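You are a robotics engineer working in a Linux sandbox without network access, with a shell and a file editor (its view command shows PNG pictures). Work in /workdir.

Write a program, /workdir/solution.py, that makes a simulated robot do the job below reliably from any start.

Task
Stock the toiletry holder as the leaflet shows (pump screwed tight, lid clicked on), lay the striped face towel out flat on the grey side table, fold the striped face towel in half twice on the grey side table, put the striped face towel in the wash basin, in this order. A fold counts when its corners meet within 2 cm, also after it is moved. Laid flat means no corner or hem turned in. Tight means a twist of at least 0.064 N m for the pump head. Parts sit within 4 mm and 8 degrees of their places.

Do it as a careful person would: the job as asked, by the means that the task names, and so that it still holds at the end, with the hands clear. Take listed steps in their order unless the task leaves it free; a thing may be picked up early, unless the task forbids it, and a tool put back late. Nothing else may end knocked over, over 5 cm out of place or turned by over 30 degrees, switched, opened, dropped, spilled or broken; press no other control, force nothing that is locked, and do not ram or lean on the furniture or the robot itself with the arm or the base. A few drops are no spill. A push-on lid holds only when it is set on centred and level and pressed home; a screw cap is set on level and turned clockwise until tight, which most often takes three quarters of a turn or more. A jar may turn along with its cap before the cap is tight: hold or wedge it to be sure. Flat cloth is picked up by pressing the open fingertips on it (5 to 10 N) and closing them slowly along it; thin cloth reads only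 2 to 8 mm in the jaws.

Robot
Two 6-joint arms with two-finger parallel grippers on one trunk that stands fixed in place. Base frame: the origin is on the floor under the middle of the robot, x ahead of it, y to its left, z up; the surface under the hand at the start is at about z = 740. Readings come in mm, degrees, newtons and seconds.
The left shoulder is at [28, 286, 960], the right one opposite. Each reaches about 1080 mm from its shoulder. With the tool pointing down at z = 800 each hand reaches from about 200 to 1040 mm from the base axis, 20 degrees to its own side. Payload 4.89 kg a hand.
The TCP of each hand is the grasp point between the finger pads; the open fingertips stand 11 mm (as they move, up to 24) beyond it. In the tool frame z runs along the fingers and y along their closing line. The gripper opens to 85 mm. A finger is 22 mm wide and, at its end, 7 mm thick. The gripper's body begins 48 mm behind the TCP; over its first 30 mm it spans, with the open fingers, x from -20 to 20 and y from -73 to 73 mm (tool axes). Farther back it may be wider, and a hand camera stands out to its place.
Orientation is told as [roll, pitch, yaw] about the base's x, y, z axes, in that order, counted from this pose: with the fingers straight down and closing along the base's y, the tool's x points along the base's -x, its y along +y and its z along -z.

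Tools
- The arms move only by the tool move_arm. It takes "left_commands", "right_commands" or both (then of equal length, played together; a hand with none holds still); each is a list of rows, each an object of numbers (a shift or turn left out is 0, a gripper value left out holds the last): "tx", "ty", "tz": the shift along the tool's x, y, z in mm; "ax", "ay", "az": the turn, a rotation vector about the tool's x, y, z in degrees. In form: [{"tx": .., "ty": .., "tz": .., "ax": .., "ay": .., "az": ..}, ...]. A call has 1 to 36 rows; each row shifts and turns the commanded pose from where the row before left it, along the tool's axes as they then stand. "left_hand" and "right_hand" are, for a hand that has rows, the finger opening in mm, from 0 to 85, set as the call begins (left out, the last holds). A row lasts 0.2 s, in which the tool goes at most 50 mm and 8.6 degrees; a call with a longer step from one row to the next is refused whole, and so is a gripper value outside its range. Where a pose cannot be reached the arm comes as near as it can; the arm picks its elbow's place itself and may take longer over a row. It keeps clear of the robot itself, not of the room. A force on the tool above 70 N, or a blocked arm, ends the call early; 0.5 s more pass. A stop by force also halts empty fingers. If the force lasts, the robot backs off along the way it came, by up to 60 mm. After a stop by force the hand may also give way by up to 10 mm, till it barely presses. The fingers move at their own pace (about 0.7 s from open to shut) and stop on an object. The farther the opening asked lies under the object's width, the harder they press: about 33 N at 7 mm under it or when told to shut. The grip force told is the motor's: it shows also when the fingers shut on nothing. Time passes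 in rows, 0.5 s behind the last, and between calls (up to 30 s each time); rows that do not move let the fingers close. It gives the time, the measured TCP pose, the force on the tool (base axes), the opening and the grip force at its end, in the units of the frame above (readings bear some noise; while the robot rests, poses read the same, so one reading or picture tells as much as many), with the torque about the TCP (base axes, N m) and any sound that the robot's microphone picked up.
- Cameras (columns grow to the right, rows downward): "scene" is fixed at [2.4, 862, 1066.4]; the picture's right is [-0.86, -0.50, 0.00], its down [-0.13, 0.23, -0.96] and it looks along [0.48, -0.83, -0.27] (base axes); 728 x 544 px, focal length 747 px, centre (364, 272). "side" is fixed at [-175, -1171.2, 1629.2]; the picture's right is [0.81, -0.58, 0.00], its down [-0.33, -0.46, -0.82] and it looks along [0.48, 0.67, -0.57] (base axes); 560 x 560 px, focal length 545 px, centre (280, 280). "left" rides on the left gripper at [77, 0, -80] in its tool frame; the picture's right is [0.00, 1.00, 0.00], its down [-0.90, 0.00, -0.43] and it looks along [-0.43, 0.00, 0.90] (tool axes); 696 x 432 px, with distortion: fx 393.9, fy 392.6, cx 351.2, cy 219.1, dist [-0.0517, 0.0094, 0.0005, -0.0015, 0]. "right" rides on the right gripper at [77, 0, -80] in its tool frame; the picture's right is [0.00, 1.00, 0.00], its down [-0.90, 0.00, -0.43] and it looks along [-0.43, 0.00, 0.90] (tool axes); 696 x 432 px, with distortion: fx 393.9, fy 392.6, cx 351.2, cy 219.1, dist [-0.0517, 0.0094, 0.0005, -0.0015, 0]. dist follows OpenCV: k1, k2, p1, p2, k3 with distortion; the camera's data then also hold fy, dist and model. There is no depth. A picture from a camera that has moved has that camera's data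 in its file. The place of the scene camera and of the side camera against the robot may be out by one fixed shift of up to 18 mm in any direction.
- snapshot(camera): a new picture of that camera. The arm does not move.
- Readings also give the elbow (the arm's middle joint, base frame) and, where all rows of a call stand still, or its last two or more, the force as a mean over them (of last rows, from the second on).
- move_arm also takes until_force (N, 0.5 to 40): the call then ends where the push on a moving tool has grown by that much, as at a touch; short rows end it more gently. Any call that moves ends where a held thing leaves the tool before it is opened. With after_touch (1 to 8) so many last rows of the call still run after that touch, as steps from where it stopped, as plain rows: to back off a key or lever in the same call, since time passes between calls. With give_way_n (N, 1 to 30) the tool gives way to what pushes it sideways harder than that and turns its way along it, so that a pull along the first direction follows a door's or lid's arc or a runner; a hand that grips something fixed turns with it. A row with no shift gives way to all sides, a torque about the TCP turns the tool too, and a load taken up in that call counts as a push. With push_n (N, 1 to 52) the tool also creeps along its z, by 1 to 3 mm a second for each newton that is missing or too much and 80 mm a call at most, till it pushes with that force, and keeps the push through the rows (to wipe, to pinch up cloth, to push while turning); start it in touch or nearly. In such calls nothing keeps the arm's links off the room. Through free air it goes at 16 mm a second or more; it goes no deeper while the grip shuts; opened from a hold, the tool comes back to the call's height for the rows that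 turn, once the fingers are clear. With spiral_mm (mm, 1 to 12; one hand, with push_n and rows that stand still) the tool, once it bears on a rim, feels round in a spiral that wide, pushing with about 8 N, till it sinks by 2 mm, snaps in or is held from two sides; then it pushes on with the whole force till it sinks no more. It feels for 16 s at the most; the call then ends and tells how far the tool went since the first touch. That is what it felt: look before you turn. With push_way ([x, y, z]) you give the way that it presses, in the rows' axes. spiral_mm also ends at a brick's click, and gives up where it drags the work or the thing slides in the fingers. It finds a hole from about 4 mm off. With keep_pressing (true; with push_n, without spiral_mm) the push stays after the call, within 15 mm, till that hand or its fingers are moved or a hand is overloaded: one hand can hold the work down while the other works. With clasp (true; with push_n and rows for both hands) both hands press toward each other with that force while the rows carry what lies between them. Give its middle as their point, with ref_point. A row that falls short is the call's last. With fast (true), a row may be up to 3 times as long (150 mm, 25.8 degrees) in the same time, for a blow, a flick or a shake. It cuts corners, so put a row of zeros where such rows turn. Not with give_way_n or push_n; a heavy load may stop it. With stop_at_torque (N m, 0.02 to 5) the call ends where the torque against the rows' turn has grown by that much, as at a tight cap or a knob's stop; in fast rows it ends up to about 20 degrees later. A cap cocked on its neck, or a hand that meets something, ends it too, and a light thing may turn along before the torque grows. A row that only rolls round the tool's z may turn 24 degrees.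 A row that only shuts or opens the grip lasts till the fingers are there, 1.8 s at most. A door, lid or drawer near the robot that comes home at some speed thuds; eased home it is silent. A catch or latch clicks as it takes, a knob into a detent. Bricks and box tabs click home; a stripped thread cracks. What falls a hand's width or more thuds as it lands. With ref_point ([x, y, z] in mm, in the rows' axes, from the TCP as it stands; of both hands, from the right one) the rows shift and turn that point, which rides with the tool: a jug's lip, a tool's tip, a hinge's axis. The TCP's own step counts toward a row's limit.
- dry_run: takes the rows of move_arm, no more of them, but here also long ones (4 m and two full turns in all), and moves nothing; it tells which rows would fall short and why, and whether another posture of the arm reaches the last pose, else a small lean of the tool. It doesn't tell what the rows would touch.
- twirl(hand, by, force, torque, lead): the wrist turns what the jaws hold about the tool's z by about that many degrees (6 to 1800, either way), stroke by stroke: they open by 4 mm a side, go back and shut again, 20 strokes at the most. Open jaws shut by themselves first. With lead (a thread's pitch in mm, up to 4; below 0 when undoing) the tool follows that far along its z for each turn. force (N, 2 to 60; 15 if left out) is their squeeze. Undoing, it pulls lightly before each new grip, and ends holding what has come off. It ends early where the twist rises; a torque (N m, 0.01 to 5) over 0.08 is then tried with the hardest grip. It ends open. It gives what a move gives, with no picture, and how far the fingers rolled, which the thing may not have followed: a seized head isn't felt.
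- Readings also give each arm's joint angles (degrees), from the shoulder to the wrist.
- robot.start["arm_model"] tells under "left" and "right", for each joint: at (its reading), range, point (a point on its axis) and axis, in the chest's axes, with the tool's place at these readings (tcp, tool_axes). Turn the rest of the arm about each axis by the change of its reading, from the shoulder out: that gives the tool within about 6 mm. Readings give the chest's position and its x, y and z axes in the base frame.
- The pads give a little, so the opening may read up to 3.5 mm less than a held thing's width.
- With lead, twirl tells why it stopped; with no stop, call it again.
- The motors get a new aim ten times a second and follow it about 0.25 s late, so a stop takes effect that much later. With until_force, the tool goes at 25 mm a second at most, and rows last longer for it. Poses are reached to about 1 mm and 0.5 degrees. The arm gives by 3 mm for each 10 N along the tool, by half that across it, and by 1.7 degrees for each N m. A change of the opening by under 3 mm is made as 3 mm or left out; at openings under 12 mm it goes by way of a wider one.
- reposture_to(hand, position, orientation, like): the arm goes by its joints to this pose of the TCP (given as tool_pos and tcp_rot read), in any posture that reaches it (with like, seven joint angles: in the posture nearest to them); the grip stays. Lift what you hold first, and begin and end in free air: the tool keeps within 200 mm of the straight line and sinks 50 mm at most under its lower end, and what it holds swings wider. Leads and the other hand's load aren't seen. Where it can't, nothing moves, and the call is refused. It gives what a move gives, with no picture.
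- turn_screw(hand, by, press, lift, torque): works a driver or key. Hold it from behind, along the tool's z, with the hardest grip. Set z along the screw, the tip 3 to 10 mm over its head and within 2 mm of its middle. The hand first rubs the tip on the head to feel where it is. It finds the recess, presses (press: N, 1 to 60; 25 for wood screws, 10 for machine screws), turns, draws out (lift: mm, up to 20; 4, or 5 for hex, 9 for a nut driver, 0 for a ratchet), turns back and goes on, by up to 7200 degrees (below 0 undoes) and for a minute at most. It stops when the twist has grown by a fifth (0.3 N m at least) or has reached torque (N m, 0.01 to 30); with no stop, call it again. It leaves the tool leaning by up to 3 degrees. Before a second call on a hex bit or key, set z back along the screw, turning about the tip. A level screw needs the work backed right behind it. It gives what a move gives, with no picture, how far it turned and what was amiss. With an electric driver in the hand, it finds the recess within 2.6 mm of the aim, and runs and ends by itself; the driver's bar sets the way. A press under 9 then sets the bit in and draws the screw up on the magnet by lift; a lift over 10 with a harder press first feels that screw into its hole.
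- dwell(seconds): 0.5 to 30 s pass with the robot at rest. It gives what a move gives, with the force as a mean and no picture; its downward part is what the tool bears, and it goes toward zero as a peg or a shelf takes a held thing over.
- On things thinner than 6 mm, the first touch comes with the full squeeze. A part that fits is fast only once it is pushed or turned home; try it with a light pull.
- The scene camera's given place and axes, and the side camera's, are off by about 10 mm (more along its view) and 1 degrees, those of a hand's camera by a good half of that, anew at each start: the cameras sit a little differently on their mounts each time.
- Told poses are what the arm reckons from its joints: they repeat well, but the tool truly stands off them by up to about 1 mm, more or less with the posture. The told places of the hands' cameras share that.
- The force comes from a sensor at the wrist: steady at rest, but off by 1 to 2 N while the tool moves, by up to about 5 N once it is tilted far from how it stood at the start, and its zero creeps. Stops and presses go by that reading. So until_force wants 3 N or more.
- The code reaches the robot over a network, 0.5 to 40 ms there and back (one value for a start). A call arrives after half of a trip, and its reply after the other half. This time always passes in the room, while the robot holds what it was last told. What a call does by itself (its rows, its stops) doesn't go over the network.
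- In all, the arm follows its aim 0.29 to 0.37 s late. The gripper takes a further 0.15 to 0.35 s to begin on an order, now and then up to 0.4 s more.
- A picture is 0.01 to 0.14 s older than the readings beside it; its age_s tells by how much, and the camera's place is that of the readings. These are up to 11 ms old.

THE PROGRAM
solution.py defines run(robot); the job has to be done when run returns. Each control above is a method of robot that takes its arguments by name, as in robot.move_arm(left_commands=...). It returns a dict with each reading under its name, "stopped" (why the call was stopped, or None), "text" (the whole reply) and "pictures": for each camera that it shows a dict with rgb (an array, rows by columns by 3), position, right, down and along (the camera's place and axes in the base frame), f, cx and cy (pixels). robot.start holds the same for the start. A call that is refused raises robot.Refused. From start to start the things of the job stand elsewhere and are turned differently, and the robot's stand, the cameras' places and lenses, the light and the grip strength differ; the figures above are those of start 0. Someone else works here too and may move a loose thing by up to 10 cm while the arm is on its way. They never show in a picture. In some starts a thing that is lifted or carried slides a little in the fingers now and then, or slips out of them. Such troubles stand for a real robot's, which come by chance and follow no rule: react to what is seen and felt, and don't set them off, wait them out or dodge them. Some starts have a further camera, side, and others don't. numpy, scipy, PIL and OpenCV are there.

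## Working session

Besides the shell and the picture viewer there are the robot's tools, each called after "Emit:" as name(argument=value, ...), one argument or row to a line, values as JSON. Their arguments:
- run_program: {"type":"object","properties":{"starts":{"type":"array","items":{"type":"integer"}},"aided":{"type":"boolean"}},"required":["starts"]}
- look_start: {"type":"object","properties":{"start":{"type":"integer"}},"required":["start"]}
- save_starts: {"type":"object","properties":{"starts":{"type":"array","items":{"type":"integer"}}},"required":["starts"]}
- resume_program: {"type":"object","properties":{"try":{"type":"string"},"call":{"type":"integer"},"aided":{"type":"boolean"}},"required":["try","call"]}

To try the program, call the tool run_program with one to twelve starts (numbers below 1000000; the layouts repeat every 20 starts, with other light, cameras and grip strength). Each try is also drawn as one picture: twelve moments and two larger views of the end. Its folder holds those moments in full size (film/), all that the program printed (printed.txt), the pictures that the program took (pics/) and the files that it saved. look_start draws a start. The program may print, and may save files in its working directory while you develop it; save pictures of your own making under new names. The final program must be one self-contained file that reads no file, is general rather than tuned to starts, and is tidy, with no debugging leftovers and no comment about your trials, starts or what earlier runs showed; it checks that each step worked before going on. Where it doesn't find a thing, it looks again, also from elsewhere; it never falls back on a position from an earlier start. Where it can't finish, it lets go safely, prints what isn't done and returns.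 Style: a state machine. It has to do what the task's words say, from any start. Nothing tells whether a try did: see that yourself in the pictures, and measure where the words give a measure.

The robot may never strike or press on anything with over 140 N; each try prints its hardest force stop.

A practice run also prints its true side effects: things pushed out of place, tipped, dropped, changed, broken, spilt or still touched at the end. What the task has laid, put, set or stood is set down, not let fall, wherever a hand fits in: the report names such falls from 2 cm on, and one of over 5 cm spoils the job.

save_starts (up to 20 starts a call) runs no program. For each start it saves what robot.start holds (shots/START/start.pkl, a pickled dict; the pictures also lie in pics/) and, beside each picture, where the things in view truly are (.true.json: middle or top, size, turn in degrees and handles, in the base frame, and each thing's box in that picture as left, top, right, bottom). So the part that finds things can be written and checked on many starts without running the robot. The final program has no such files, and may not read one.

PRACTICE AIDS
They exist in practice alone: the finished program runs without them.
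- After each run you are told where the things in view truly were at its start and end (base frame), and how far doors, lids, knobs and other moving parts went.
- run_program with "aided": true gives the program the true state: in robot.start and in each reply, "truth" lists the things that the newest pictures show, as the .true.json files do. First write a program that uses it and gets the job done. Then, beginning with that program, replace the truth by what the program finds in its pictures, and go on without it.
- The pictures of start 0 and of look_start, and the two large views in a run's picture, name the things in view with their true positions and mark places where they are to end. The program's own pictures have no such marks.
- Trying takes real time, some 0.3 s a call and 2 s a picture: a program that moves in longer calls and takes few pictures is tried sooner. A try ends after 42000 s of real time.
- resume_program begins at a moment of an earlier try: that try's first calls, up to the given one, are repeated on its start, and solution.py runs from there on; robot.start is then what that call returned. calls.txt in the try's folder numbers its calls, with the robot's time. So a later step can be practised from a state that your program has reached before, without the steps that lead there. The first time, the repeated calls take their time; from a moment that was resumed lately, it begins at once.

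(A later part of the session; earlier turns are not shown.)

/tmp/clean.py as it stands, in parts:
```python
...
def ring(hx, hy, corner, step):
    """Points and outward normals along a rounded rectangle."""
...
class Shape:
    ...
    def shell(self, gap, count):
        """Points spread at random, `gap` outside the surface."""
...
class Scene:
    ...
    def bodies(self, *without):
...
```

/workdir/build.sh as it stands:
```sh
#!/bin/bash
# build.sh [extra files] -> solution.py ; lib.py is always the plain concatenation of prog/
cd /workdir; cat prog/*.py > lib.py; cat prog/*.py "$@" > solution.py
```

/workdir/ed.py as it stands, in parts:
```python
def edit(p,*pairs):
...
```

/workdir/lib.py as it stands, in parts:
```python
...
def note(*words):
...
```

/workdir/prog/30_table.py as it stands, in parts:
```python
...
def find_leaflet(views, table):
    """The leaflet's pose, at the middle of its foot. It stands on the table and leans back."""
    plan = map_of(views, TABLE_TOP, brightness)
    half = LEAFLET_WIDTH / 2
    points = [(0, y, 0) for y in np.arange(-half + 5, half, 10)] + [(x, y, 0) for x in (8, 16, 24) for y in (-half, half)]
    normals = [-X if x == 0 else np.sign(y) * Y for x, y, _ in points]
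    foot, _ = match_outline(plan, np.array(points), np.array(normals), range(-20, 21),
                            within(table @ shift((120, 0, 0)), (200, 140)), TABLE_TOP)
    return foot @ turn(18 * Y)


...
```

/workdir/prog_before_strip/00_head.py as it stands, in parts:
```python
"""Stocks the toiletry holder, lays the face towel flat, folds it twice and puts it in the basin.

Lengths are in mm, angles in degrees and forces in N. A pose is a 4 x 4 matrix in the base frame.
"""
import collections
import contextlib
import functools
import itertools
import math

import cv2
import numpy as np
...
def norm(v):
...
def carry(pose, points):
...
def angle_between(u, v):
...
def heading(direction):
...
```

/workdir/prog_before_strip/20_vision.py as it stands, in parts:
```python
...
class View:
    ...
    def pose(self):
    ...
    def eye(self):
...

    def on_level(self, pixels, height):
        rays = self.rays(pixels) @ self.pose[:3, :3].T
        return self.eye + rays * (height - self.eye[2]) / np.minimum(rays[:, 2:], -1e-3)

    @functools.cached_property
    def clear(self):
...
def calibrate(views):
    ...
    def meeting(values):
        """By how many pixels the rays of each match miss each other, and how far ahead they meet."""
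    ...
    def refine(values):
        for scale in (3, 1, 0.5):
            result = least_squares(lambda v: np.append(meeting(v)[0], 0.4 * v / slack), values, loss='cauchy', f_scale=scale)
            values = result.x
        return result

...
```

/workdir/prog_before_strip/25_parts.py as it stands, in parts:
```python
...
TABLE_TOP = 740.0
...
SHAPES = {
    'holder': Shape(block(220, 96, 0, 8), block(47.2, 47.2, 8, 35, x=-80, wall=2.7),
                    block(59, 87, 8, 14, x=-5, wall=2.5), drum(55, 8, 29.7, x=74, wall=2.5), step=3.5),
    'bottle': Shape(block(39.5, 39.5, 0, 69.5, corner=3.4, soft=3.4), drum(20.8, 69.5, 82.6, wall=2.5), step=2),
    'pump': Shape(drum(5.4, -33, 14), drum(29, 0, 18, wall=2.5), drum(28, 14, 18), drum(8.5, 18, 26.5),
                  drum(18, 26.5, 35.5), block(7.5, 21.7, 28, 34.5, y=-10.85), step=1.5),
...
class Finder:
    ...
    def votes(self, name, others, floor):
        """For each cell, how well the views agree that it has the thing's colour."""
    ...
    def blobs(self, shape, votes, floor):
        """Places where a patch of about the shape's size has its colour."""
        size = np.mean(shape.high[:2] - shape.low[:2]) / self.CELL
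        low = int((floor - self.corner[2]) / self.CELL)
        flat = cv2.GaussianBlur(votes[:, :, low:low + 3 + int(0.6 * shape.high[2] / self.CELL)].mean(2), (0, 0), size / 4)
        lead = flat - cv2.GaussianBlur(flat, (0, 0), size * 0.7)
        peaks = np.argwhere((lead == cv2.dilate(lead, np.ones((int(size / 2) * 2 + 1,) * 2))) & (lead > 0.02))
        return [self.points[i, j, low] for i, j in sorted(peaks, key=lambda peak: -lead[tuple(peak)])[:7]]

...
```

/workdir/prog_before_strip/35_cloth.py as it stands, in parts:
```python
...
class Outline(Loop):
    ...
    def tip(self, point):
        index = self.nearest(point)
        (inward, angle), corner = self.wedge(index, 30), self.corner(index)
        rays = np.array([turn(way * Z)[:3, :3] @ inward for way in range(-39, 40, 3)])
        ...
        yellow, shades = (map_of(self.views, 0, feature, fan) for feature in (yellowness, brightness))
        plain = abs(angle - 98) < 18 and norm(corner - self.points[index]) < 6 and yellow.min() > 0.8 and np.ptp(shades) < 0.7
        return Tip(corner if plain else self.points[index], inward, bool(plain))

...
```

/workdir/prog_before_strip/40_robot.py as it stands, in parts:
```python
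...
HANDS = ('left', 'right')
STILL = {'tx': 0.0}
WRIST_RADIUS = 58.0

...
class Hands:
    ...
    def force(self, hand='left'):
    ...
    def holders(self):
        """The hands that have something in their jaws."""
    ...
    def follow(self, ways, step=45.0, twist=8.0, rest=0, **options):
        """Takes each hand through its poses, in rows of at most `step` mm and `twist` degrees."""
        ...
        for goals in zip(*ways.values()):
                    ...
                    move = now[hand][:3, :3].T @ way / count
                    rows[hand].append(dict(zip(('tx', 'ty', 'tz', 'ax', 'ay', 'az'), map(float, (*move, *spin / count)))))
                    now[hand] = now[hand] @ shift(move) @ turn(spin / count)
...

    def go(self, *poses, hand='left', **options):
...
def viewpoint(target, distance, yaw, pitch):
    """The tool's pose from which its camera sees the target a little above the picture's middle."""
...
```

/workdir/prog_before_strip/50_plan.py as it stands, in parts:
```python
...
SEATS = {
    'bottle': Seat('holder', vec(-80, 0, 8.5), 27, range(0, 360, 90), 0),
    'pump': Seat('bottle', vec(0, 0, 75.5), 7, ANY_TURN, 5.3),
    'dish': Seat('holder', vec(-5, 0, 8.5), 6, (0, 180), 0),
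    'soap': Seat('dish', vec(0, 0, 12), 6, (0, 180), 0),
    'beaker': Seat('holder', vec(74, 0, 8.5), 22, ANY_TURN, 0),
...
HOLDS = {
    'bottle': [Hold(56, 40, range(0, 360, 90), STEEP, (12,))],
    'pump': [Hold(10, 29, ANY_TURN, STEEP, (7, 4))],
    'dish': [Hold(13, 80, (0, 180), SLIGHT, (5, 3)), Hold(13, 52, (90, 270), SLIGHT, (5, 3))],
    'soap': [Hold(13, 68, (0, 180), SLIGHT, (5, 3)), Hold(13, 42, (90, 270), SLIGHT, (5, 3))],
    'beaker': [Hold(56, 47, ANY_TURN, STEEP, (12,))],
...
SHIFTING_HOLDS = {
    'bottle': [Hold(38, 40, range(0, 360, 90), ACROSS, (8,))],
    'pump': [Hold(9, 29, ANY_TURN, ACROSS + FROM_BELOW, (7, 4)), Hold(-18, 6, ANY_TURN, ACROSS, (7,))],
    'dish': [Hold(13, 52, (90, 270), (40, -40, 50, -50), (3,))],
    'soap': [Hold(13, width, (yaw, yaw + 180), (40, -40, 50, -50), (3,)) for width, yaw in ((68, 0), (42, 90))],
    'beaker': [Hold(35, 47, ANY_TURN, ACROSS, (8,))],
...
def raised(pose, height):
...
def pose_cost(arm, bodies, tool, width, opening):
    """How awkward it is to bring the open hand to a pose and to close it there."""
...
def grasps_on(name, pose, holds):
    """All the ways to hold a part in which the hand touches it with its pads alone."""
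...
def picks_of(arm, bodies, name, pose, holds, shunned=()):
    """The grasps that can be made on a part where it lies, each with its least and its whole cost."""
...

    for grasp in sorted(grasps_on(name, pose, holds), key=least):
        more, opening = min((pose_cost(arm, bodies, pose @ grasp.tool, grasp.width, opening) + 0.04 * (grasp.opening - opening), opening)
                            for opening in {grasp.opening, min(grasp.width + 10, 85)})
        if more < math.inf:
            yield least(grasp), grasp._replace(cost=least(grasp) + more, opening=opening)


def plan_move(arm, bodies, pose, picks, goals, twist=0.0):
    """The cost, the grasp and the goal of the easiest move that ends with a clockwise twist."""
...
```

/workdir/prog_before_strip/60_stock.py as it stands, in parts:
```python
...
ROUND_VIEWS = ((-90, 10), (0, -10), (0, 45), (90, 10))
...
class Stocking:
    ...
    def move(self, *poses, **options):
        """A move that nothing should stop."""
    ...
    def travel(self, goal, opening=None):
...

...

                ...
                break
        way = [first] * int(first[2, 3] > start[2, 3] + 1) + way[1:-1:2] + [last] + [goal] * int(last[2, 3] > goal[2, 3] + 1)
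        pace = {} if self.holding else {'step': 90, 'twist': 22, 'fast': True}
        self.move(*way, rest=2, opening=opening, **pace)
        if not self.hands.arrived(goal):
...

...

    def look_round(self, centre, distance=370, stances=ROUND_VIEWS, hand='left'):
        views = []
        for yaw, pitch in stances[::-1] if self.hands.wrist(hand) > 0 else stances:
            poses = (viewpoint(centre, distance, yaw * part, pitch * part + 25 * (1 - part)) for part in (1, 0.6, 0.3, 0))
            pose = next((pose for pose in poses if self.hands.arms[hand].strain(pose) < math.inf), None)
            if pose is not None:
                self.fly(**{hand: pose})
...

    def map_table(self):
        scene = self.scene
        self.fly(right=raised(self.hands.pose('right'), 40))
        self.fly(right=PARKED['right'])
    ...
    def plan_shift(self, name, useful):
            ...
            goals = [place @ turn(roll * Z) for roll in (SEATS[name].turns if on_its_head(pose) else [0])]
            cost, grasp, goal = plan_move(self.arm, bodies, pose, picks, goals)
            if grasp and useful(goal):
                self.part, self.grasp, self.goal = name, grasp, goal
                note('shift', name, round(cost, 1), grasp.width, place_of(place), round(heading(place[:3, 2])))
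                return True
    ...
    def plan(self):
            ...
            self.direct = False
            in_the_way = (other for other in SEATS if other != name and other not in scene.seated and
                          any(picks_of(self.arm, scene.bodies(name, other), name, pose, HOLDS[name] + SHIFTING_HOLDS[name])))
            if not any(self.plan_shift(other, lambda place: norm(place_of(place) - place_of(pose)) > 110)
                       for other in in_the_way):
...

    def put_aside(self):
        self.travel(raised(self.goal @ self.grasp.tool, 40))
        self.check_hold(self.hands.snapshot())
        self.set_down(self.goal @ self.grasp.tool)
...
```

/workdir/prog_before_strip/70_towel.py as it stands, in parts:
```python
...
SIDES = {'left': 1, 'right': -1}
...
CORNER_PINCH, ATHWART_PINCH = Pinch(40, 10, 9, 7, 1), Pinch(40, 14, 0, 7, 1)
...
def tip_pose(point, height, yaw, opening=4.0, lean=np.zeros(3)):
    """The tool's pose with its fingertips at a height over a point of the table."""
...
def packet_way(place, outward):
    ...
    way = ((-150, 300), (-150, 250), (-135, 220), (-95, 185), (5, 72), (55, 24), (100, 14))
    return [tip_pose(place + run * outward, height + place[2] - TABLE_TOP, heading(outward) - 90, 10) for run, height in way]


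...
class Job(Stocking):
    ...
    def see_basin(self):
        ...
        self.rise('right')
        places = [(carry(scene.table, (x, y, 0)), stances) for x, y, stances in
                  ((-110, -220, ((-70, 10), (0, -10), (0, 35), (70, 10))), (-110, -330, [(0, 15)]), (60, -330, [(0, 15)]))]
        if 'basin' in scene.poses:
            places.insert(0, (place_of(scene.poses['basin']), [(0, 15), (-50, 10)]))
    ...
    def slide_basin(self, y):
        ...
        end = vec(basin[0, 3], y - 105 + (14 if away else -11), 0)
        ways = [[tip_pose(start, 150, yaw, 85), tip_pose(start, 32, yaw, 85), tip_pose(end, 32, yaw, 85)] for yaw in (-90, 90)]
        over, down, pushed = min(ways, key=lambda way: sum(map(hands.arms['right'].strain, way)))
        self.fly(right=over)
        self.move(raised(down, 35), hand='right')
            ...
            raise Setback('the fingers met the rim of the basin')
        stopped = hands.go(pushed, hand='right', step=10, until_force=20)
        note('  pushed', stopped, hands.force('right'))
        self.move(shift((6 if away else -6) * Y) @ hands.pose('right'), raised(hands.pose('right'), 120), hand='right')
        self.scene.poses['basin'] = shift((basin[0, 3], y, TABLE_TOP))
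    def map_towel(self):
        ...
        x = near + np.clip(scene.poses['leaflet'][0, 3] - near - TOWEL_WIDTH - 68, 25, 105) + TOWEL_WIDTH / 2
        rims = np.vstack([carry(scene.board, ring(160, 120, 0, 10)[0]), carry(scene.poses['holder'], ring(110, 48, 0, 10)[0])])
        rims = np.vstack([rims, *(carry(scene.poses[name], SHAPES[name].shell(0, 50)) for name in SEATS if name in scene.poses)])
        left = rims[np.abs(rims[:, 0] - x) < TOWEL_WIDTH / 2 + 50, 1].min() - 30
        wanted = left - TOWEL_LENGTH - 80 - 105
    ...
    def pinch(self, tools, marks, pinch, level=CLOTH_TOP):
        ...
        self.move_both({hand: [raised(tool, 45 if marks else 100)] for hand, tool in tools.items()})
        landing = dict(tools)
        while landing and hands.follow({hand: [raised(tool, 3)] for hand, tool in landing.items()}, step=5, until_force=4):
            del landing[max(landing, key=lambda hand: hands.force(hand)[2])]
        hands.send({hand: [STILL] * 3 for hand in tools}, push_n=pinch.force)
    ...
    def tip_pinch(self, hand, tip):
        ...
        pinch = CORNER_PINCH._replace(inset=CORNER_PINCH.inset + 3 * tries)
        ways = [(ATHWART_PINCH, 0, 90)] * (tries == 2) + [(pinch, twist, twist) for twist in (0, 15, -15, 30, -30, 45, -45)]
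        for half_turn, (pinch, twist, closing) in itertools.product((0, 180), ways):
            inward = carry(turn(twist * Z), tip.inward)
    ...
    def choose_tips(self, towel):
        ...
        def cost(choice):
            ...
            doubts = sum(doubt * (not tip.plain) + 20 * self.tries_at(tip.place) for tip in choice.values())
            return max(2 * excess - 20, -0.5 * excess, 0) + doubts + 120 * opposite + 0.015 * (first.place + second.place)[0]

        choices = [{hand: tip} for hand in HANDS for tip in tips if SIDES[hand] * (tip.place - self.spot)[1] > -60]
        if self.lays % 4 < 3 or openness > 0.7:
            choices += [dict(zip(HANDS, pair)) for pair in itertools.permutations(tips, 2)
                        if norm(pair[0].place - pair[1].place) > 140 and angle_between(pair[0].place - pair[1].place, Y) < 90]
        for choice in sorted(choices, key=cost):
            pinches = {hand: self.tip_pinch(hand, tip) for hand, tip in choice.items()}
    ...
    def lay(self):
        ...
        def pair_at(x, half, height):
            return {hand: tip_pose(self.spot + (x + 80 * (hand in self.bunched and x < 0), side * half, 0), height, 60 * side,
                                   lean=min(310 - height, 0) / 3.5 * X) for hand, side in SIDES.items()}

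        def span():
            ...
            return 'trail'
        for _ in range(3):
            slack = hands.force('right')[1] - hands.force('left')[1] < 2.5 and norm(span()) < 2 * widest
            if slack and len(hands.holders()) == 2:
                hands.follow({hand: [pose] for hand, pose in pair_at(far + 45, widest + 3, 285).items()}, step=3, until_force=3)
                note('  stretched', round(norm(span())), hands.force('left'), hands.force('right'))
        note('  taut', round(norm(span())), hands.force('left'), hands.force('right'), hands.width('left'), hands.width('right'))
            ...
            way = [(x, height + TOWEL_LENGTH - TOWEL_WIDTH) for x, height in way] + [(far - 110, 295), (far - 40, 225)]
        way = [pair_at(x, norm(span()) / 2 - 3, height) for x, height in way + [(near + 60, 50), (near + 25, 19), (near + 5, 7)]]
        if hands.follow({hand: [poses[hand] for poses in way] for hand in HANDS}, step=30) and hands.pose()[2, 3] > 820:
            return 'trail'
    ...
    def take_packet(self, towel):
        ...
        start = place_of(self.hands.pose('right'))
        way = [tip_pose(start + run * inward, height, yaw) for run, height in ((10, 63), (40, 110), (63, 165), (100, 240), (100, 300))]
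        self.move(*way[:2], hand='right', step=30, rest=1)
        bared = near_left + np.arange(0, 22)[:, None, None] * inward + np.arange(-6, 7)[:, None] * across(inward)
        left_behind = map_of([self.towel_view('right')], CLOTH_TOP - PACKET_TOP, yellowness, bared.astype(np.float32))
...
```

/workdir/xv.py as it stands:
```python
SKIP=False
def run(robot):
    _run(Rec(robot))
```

```bash
cd /workdir && python3 - <<'EOF'
from ed import edit
edit('prog/00_head.py',
('''"""Stocks the toiletry holder, lays the face towel flat, folds it twice and puts it in the basin.

''','''"""Stocks the toiletry holder, lays the face towel flat, folds it twice and puts it in the basin.

The job is a state machine (`Stocking`, `Job` and `run`, at the end of the file):

    map_table -> for each part: take, bring, seat, (screw | press), with a survey after each step
    map_towel -> make_room -> spread, (lay | trail | fetch), until the towel is flat
    fold_long -> fold_short -> return_basin -> stow -> finish

A step that goes wrong raises a Setback; `recover` then frees the hands and has the things looked at anew.

'''))
edit('prog/20_vision.py',
('''    def on_level(self, pixels, height):
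        rays = self.rays(pixels) @ self.pose[:3, :3].T
        return self.eye + rays * (height - self.eye[2]) / np.minimum(rays[:, 2:], -1e-3)

''',''),
('''            result = least_squares(lambda v: np.append(meeting(v)[0], 0.4 * v / slack), values, loss='cauchy', f_scale=scale)
''','''            result = least_squares(lambda v: np.append(meeting(v)[0], 0.4 * v / slack), values,
                                   loss='cauchy', f_scale=scale)
'''))
edit('prog/25_parts.py',
('''        flat = cv2.GaussianBlur(votes[:, :, low:low + 3 + int(0.6 * shape.high[2] / self.CELL)].mean(2), (0, 0), size / 4)
''','''        high = low + 3 + int(0.6 * shape.high[2] / self.CELL)
        flat = cv2.GaussianBlur(votes[:, :, low:high].mean(2), (0, 0), size / 4)
'''))
edit('prog/30_table.py',
('''    points = [(0, y, 0) for y in np.arange(-half + 5, half, 10)] + [(x, y, 0) for x in (8, 16, 24) for y in (-half, half)]
''','''    points = [(0, y, 0) for y in np.arange(-half + 5, half, 10)]
    points += [(x, y, 0) for x in (8, 16, 24) for y in (-half, half)]
'''))
edit('prog/35_cloth.py',
('''        plain = abs(angle - 98) < 18 and norm(corner - self.points[index]) < 6 and yellow.min() > 0.8 and np.ptp(shades) < 0.7
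''','''        square = abs(angle - 98) < 18 and norm(corner - self.points[index]) < 6
        plain = square and yellow.min() > 0.8 and np.ptp(shades) < 0.7
'''))
edit('prog/40_robot.py',
("STILL = {'tx': 0.0}\n","ROW_KEYS = ('tx', 'ty', 'tz', 'ax', 'ay', 'az')\nSTILL = {'tx': 0.0}\n"),
("dict(zip(('tx', 'ty', 'tz', 'ax', 'ay', 'az'), map(float,","dict(zip(ROW_KEYS, map(float,"))
edit('prog/50_plan.py',
('''    for grasp in sorted(grasps_on(name, pose, holds), key=least):
        more, opening = min((pose_cost(arm, bodies, pose @ grasp.tool, grasp.width, opening) + 0.04 * (grasp.opening - opening), opening)
                            for opening in {grasp.opening, min(grasp.width + 10, 85)})
''','''    def approach(grasp, opening):
        return pose_cost(arm, bodies, pose @ grasp.tool, grasp.width, opening) + 0.04 * (grasp.opening - opening)

    for grasp in sorted(grasps_on(name, pose, holds), key=least):
        openings = {grasp.opening, min(grasp.width + 10, 85)}
        more, opening = min((approach(grasp, opening), opening) for opening in openings)
'''))
edit('prog/60_stock.py',
('''        way = [first] * int(first[2, 3] > start[2, 3] + 1) + way[1:-1:2] + [last] + [goal] * int(last[2, 3] > goal[2, 3] + 1)
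''','''        ascent = [first] if first[2, 3] > start[2, 3] + 1 else []
        descent = [goal] if last[2, 3] > goal[2, 3] + 1 else []
'''),
("self.move(*way, rest=2, opening=opening, **pace)","self.move(*ascent, *way[1:-1:2], last, *descent, rest=2, opening=opening, **pace)"),
('''            poses = (viewpoint(centre, distance, yaw * part, pitch * part + 25 * (1 - part)) for part in (1, 0.6, 0.3, 0))
''','''            poses = (viewpoint(centre, distance, yaw * part, pitch * part + 25 * (1 - part))
                     for part in (1, 0.6, 0.3, 0))
'''),
('''    def look_round(self, centre, distance=370, stances=ROUND_VIEWS, hand='left'):
''','''    def look_round(self, centre, distance=370, stances=ROUND_VIEWS, hand='left'):
        """Pictures of a place from each yaw and pitch, or from as near to it as the arm gets."""
'''),
('''    def map_table(self):
''','''    def map_table(self):
        """Calibrates the left camera, and finds the table and all that stands on it."""
'''),
('''            cost, grasp, goal = plan_move(self.arm, bodies, pose, picks, goals)
''','''            _, grasp, goal = plan_move(self.arm, bodies, pose, picks, goals)
'''),
("note('shift', name, round(cost, 1), grasp.width","note('shift', name, round(_, 1), grasp.width"),
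('''            in_the_way = (other for other in SEATS if other != name and other not in scene.seated and
                          any(picks_of(self.arm, scene.bodies(name, other), name, pose, HOLDS[name] + SHIFTING_HOLDS[name])))
''','''            holds = HOLDS[name] + SHIFTING_HOLDS[name]
            in_the_way = (other for other in SEATS if other != name and other not in scene.seated and
                          any(picks_of(self.arm, scene.bodies(name, other), name, pose, holds)))
'''),
('''    def put_aside(self):
''','''    def put_aside(self):
        """Sets the held part down at the handier place that was planned for it."""
'''))
edit('prog/70_towel.py',
('''    return [tip_pose(place + run * outward, height + place[2] - TABLE_TOP, heading(outward) - 90, 10) for run, height in way]
''','''    level, yaw = place[2] - TABLE_TOP, heading(outward) - 90
    return [tip_pose(place + run * outward, level + height, yaw, 10) for run, height in way]
'''),
('''        places = [(carry(scene.table, (x, y, 0)), stances) for x, y, stances in
                  ((-110, -220, ((-70, 10), (0, -10), (0, 35), (70, 10))), (-110, -330, [(0, 15)]), (60, -330, [(0, 15)]))]
''','''        places = [(carry(scene.table, (-110, -220, 0)), [(-70, 10), (0, -10), (0, 35), (70, 10)]),
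                  (carry(scene.table, (-110, -330, 0)), [(0, 15)]),
                  (carry(scene.table, (60, -330, 0)), [(0, 15)])]
'''),
('''        ways = [[tip_pose(start, 150, yaw, 85), tip_pose(start, 32, yaw, 85), tip_pose(end, 32, yaw, 85)] for yaw in (-90, 90)]
''','''        ways = [[tip_pose(start, 150, yaw, 85), tip_pose(start, 32, yaw, 85), tip_pose(end, 32, yaw, 85)]
                for yaw in (-90, 90)]
'''),
('''        stopped = hands.go(pushed, hand='right', step=10, until_force=20)
        note('  pushed', stopped, hands.force('right'))
''','''        hands.go(pushed, hand='right', step=10, until_force=20)
        note('  pushed', hands.readings['stopped'], hands.force('right'))
'''),
('''        rims = np.vstack([carry(scene.board, ring(160, 120, 0, 10)[0]), carry(scene.poses['holder'], ring(110, 48, 0, 10)[0])])
        rims = np.vstack([rims, *(carry(scene.poses[name], SHAPES[name].shell(0, 50)) for name in SEATS if name in scene.poses)])
''','''        parts = [carry(scene.poses[name], SHAPES[name].shell(0, 50)) for name in SEATS if name in scene.poses]
        rims = np.vstack([carry(scene.board, ring(160, 120, 0, 10)[0]),
                          carry(scene.poses['holder'], ring(110, 48, 0, 10)[0]), *parts])
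'''),
('''        landing = dict(tools)
        while landing and hands.follow({hand: [raised(tool, 3)] for hand, tool in landing.items()}, step=5, until_force=4):
''','''        landing = {hand: [raised(tool, 3)] for hand, tool in tools.items()}
        while landing and hands.follow(landing, step=5, until_force=4):
'''),
('''        ways = [(ATHWART_PINCH, 0, 90)] * (tries == 2) + [(pinch, twist, twist) for twist in (0, 15, -15, 30, -30, 45, -45)]
''','''        ways = [(ATHWART_PINCH, 0, 90)] if tries == 2 else []
        ways += [(pinch, twist, twist) for twist in (0, 15, -15, 30, -30, 45, -45)]
'''),
('''            return max(2 * excess - 20, -0.5 * excess, 0) + doubts + 120 * opposite + 0.015 * (first.place + second.place)[0]
''','''            remoteness = 0.015 * (first.place + second.place)[0]
            return max(2 * excess - 20, -0.5 * excess, 0) + doubts + 120 * opposite + remoteness
'''),
('''            choices += [dict(zip(HANDS, pair)) for pair in itertools.permutations(tips, 2)
                        if norm(pair[0].place - pair[1].place) > 140 and angle_between(pair[0].place - pair[1].place, Y) < 90]
''','''            choices += [{'left': left, 'right': right} for left, right in itertools.permutations(tips, 2)
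                        if norm(left.place - right.place) > 140 and left.place[1] > right.place[1]]
'''),
('''            return {hand: tip_pose(self.spot + (x + 80 * (hand in self.bunched and x < 0), side * half, 0), height, 60 * side,
                                   lean=min(310 - height, 0) / 3.5 * X) for hand, side in SIDES.items()}
''','''            """Both hands' poses; a hand that pinched athwart stays farther back over the near half."""
            tilt = min(310 - height, 0) / 3.5 * X
            return {hand: tip_pose(self.spot + (x + 80 * (hand in self.bunched and x < 0), side * half, 0),
                                   height, 60 * side, lean=tilt) for hand, side in SIDES.items()}
'''),
('''        for _ in range(3):
            slack = hands.force('right')[1] - hands.force('left')[1] < 2.5 and norm(span()) < 2 * widest
            if slack and len(hands.holders()) == 2:
                hands.follow({hand: [pose] for hand, pose in pair_at(far + 45, widest + 3, 285).items()}, step=3, until_force=3)
''','''        taut = {hand: [pose] for hand, pose in pair_at(far + 45, widest + 3, 285).items()}
        for _ in range(3):
            slack = hands.force('right')[1] - hands.force('left')[1] < 2.5 and norm(span()) < 2 * widest
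            if slack and len(hands.holders()) == 2:
                hands.follow(taut, step=3, until_force=3)
'''),
('''        way = [pair_at(x, norm(span()) / 2 - 3, height) for x, height in way + [(near + 60, 50), (near + 25, 19), (near + 5, 7)]]
''','''        way += [(near + 60, 50), (near + 25, 19), (near + 5, 7)]
        way = [pair_at(x, norm(span()) / 2 - 3, height) for x, height in way]
'''),
('''        way = [tip_pose(start + run * inward, height, yaw) for run, height in ((10, 63), (40, 110), (63, 165), (100, 240), (100, 300))]
''','''        way = [tip_pose(start + run * inward, height, yaw)
               for run, height in ((10, 63), (40, 110), (63, 165), (100, 240), (100, 300))]
'''))
EOF
python3 final.py /tmp/clean.py; grep -n "on_level" *.py | grep -v "^lib.py\|^solution.py" | head -3; grep -n "#" /tmp/clean.py | grep -v "^[0-9]*:# ---"
```

```text
2298 lines
27:# Geometry
95:# Shapes: every thing is a union of upright prisms with rounded corners
238:# Pictures, and fitting shapes to their edges
241:OUT_OF_SIGHT = -1.0  # in place of the share of a thing's edges that were found
344:    slack = vec(0.5, 0.5, 0.5, 5, 5, 5)  # how far a camera tends to be turned and shifted on its mount
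420:# The things of the job, and finding them
425:FRAME_TOP = 761.0  # where a part lies that has come down on the holder
445:# Ranges of hue (0 to 180), saturation and brightness, in the order in which the things are sought.
456:# The least share of a thing's edges that has to be found in a survey.
459:# The tilts at which a thing can come to rest.
463:# Turns after which a thing looks much the same.
586:# The table seen from above
731:# The towel's outline
736:FOLDED_SIZE, PACKET_SIZE = (141, 421), (147, 202)  # the yellow outline, folded once and twice
737:STRIPE_NOTCH = 7.0  # how far the outline dips in at the end of a white stripe
739:# A point of the outline, the direction into the cloth, and whether it is a corner that lies flat and free.
862:# The robot
1038:# Planning how to take a part and where to bring it
1041:# In the leaflet's order: what a part sits on, where it is set on, how far it has gone in by then,
1042:# the turns that look alike, and how much farther it goes when it is fastened.
1054:# Where a part may be held: the height on its axis, its width there, the hand's yaws and pitches about
1055:# that point, and how far the fingertips go past it.
1070:# More holds, which will do for moving a part to a handier place.
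1080:# `tool` is the tool's pose in the part's frame.
1084:STARTING_TURN = 30.0  # the pump is turned so far on to its thread before it is let go
1213:# What is known about the table
1216:# How far a thing is expected to have turned about, and shifted along, three axes.
1226:        self.seated = {}  # each seated part's pose in its parent's frame
1297:        if self.riders(name):  # it is partly hidden, and keeps its tilt unless the pictures clearly say otherwise
1386:# The job, as a state machine: each state does one step and returns the next state
1391:TIGHT = 0.105  # N m, well over what the task asks
1392:LEAST_TURN = 150.0  # a pump that is tight sooner sits cocked on the neck
1393:MOST_TAKES = 12  # of one part
1773:# The states that deal with the towel
1779:LEAFLET_VIEWS = ((-55, 10), (0, 0), (0, 30), (55, 10))  # its print is good for calibrating a camera
1781:# A pinch: the opening of the fingers, how far inside the hem their middle is, how far they lean, how
1782:# hard they press, and the least that the jaws read with all layers in them.
1787:# A fold: its pinch, the height of its arc, the fingers' height and lean where they let go, how far
1788:# beyond them the hem then lands, and the level of the cloth.
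2079:        if norm(span()) < 320:  # by a short hem it is too long for the room, and gets a pleat
2271:# Running the states
2275:MOST_SETBACKS = 12  # in one state, with one part
2283:        except Exception as trouble:  # a setback, a refused call, or a picture that makes no sense
```

```bash
cd /workdir && ./build.sh dev_tail.py x.py xv.py && cp solution.py /tmp/dev.py && python3 final.py && python3 -c "import solution; print(solution.run)" && cp solution.py final_v1.py; cat spread.py
```

```text
2298 lines
<function run at 0x7fbda5909120>
import sys,re,ast,numpy as np
# paste-free: reads the corners from a text block on stdin
for m in re.finditer(r'(\d+): (\[\[.*\]\])',sys.stdin.read()):
    c=np.array(ast.literal_eval(m.group(2)))
    d=c[:,None]-c
    print(m.group(1),'xy',np.linalg.norm(d[...,:2],axis=-1).max().round(1),'3d',np.linalg.norm(d,axis=-1).max().round(1))
```

Emit:
run_program(
  starts=[131],
)

```text
start 131: the program ran to its end; ended at 733 s after 461 calls; force stops 0; side effects: none; picture: runs/040_start131/film.png
truly, at the start (base frame, mm): toiletry holder middle [539.0, 253.0, 762.0], turned 76.0 degrees; body wash bottle middle [426.0, 420.0, 787.0], turned 72.0 degrees; soap dish middle [386.0, 249.0, 755.0], turned -92.0 degrees; guest soap middle [266.0, 419.0, 757.0], turned 142.0 degrees; sipping beaker middle [534.0, 433.0, 781.0], turned 37.0 degrees; pump head middle [417.0, 313.0, 758.0], turned -48.0 degrees; spout lid middle [318.0, 324.0, 761.0], turned 167.0 degrees; striped face towel middle [466.0, -34.0, 765.0], its own corners [[530.0, 79.0, 743.0], [462.0, -80.0, 742.0], [507.0, -146.0, 743.0], [373.0, 92.0, 746.0]], 28% lying open; grey side table top [560.0, -20.0, 740.0], turned -90.0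 degrees; basin top [405.0, -347.0, 744.0], turned -91.0 degrees; bed bath leaflet middle [773.0, -10.0, 873.0], turned -93.0 degrees; green school t-shirt middle [728.0, 344.0, 772.0], its own corners (two of the hem, then the upper outer ends) [[649.0, 340.0, 741.0], [721.0, 348.0, 741.0], [777.0, 246.0, 741.0], [673.0, 421.0, 741.0]], the middle of its top edge [812.0, 321.0, 745.0], 20% lying open; spiral notebook middle [745.0, 650.0, 783.0], turned -180.0 degrees; pump stand middle [388.0, 335.0, 771.0], turned -92.0 degrees; toiletry board middle [408.0, 328.0, 743.0], turned -92.0 degrees; wash basin middle [405.0, -347.0, 765.0], turned -91.0 degrees
truly, at the end (base frame, mm): toiletry holder middle [544.0, 257.0, 762.0], turned 73.0 degrees; body wash bottle middle [521.0, 179.0, 793.0], turned -17.0 degrees; soap dish middle [542.0, 252.0, 762.0], turned -107.0 degrees; guest soap middle [543.0, 252.0, 776.0], turned -106.0 degrees; sipping beaker middle [565.0, 327.0, 789.0], turned 6.0 degrees; pump head middle [522.0, 182.0, 823.0], turned 162.0 degrees; spout lid middle [565.0, 326.0, 831.0], turned 167.0 degrees; striped face towel middle [420.0, -352.0, 756.0], its own corners [[326.0, -420.0, 759.0], [323.0, -421.0, 753.0], [324.0, -421.0, 747.0], [331.0, -421.0, 770.0]], 26% lying open; grey side table top [560.0, -20.0, 740.0], turned -90.0 degrees; basin top [404.0, -346.0, 744.0], turned -90.0 degrees; wash basin middle [404.0, -346.0, 765.0], turned -90.0 degrees; pump stand middle [388.0, 335.0, 771.0], turned -91.0 degrees; toiletry board middle [408.0, 329.0, 743.0], turned -91.0 degrees
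truly, parts that move: art kit box left side turns from 90 (shut) to 0 (open) degrees: 0 at the start, 0 to 0 on the way, 0 at the end; art kit box left lid wing turns from 90 (shut) to 0 (open) degrees: 0 at the start, 0 to 0 on the way, 0 at the end
The job is done.
```

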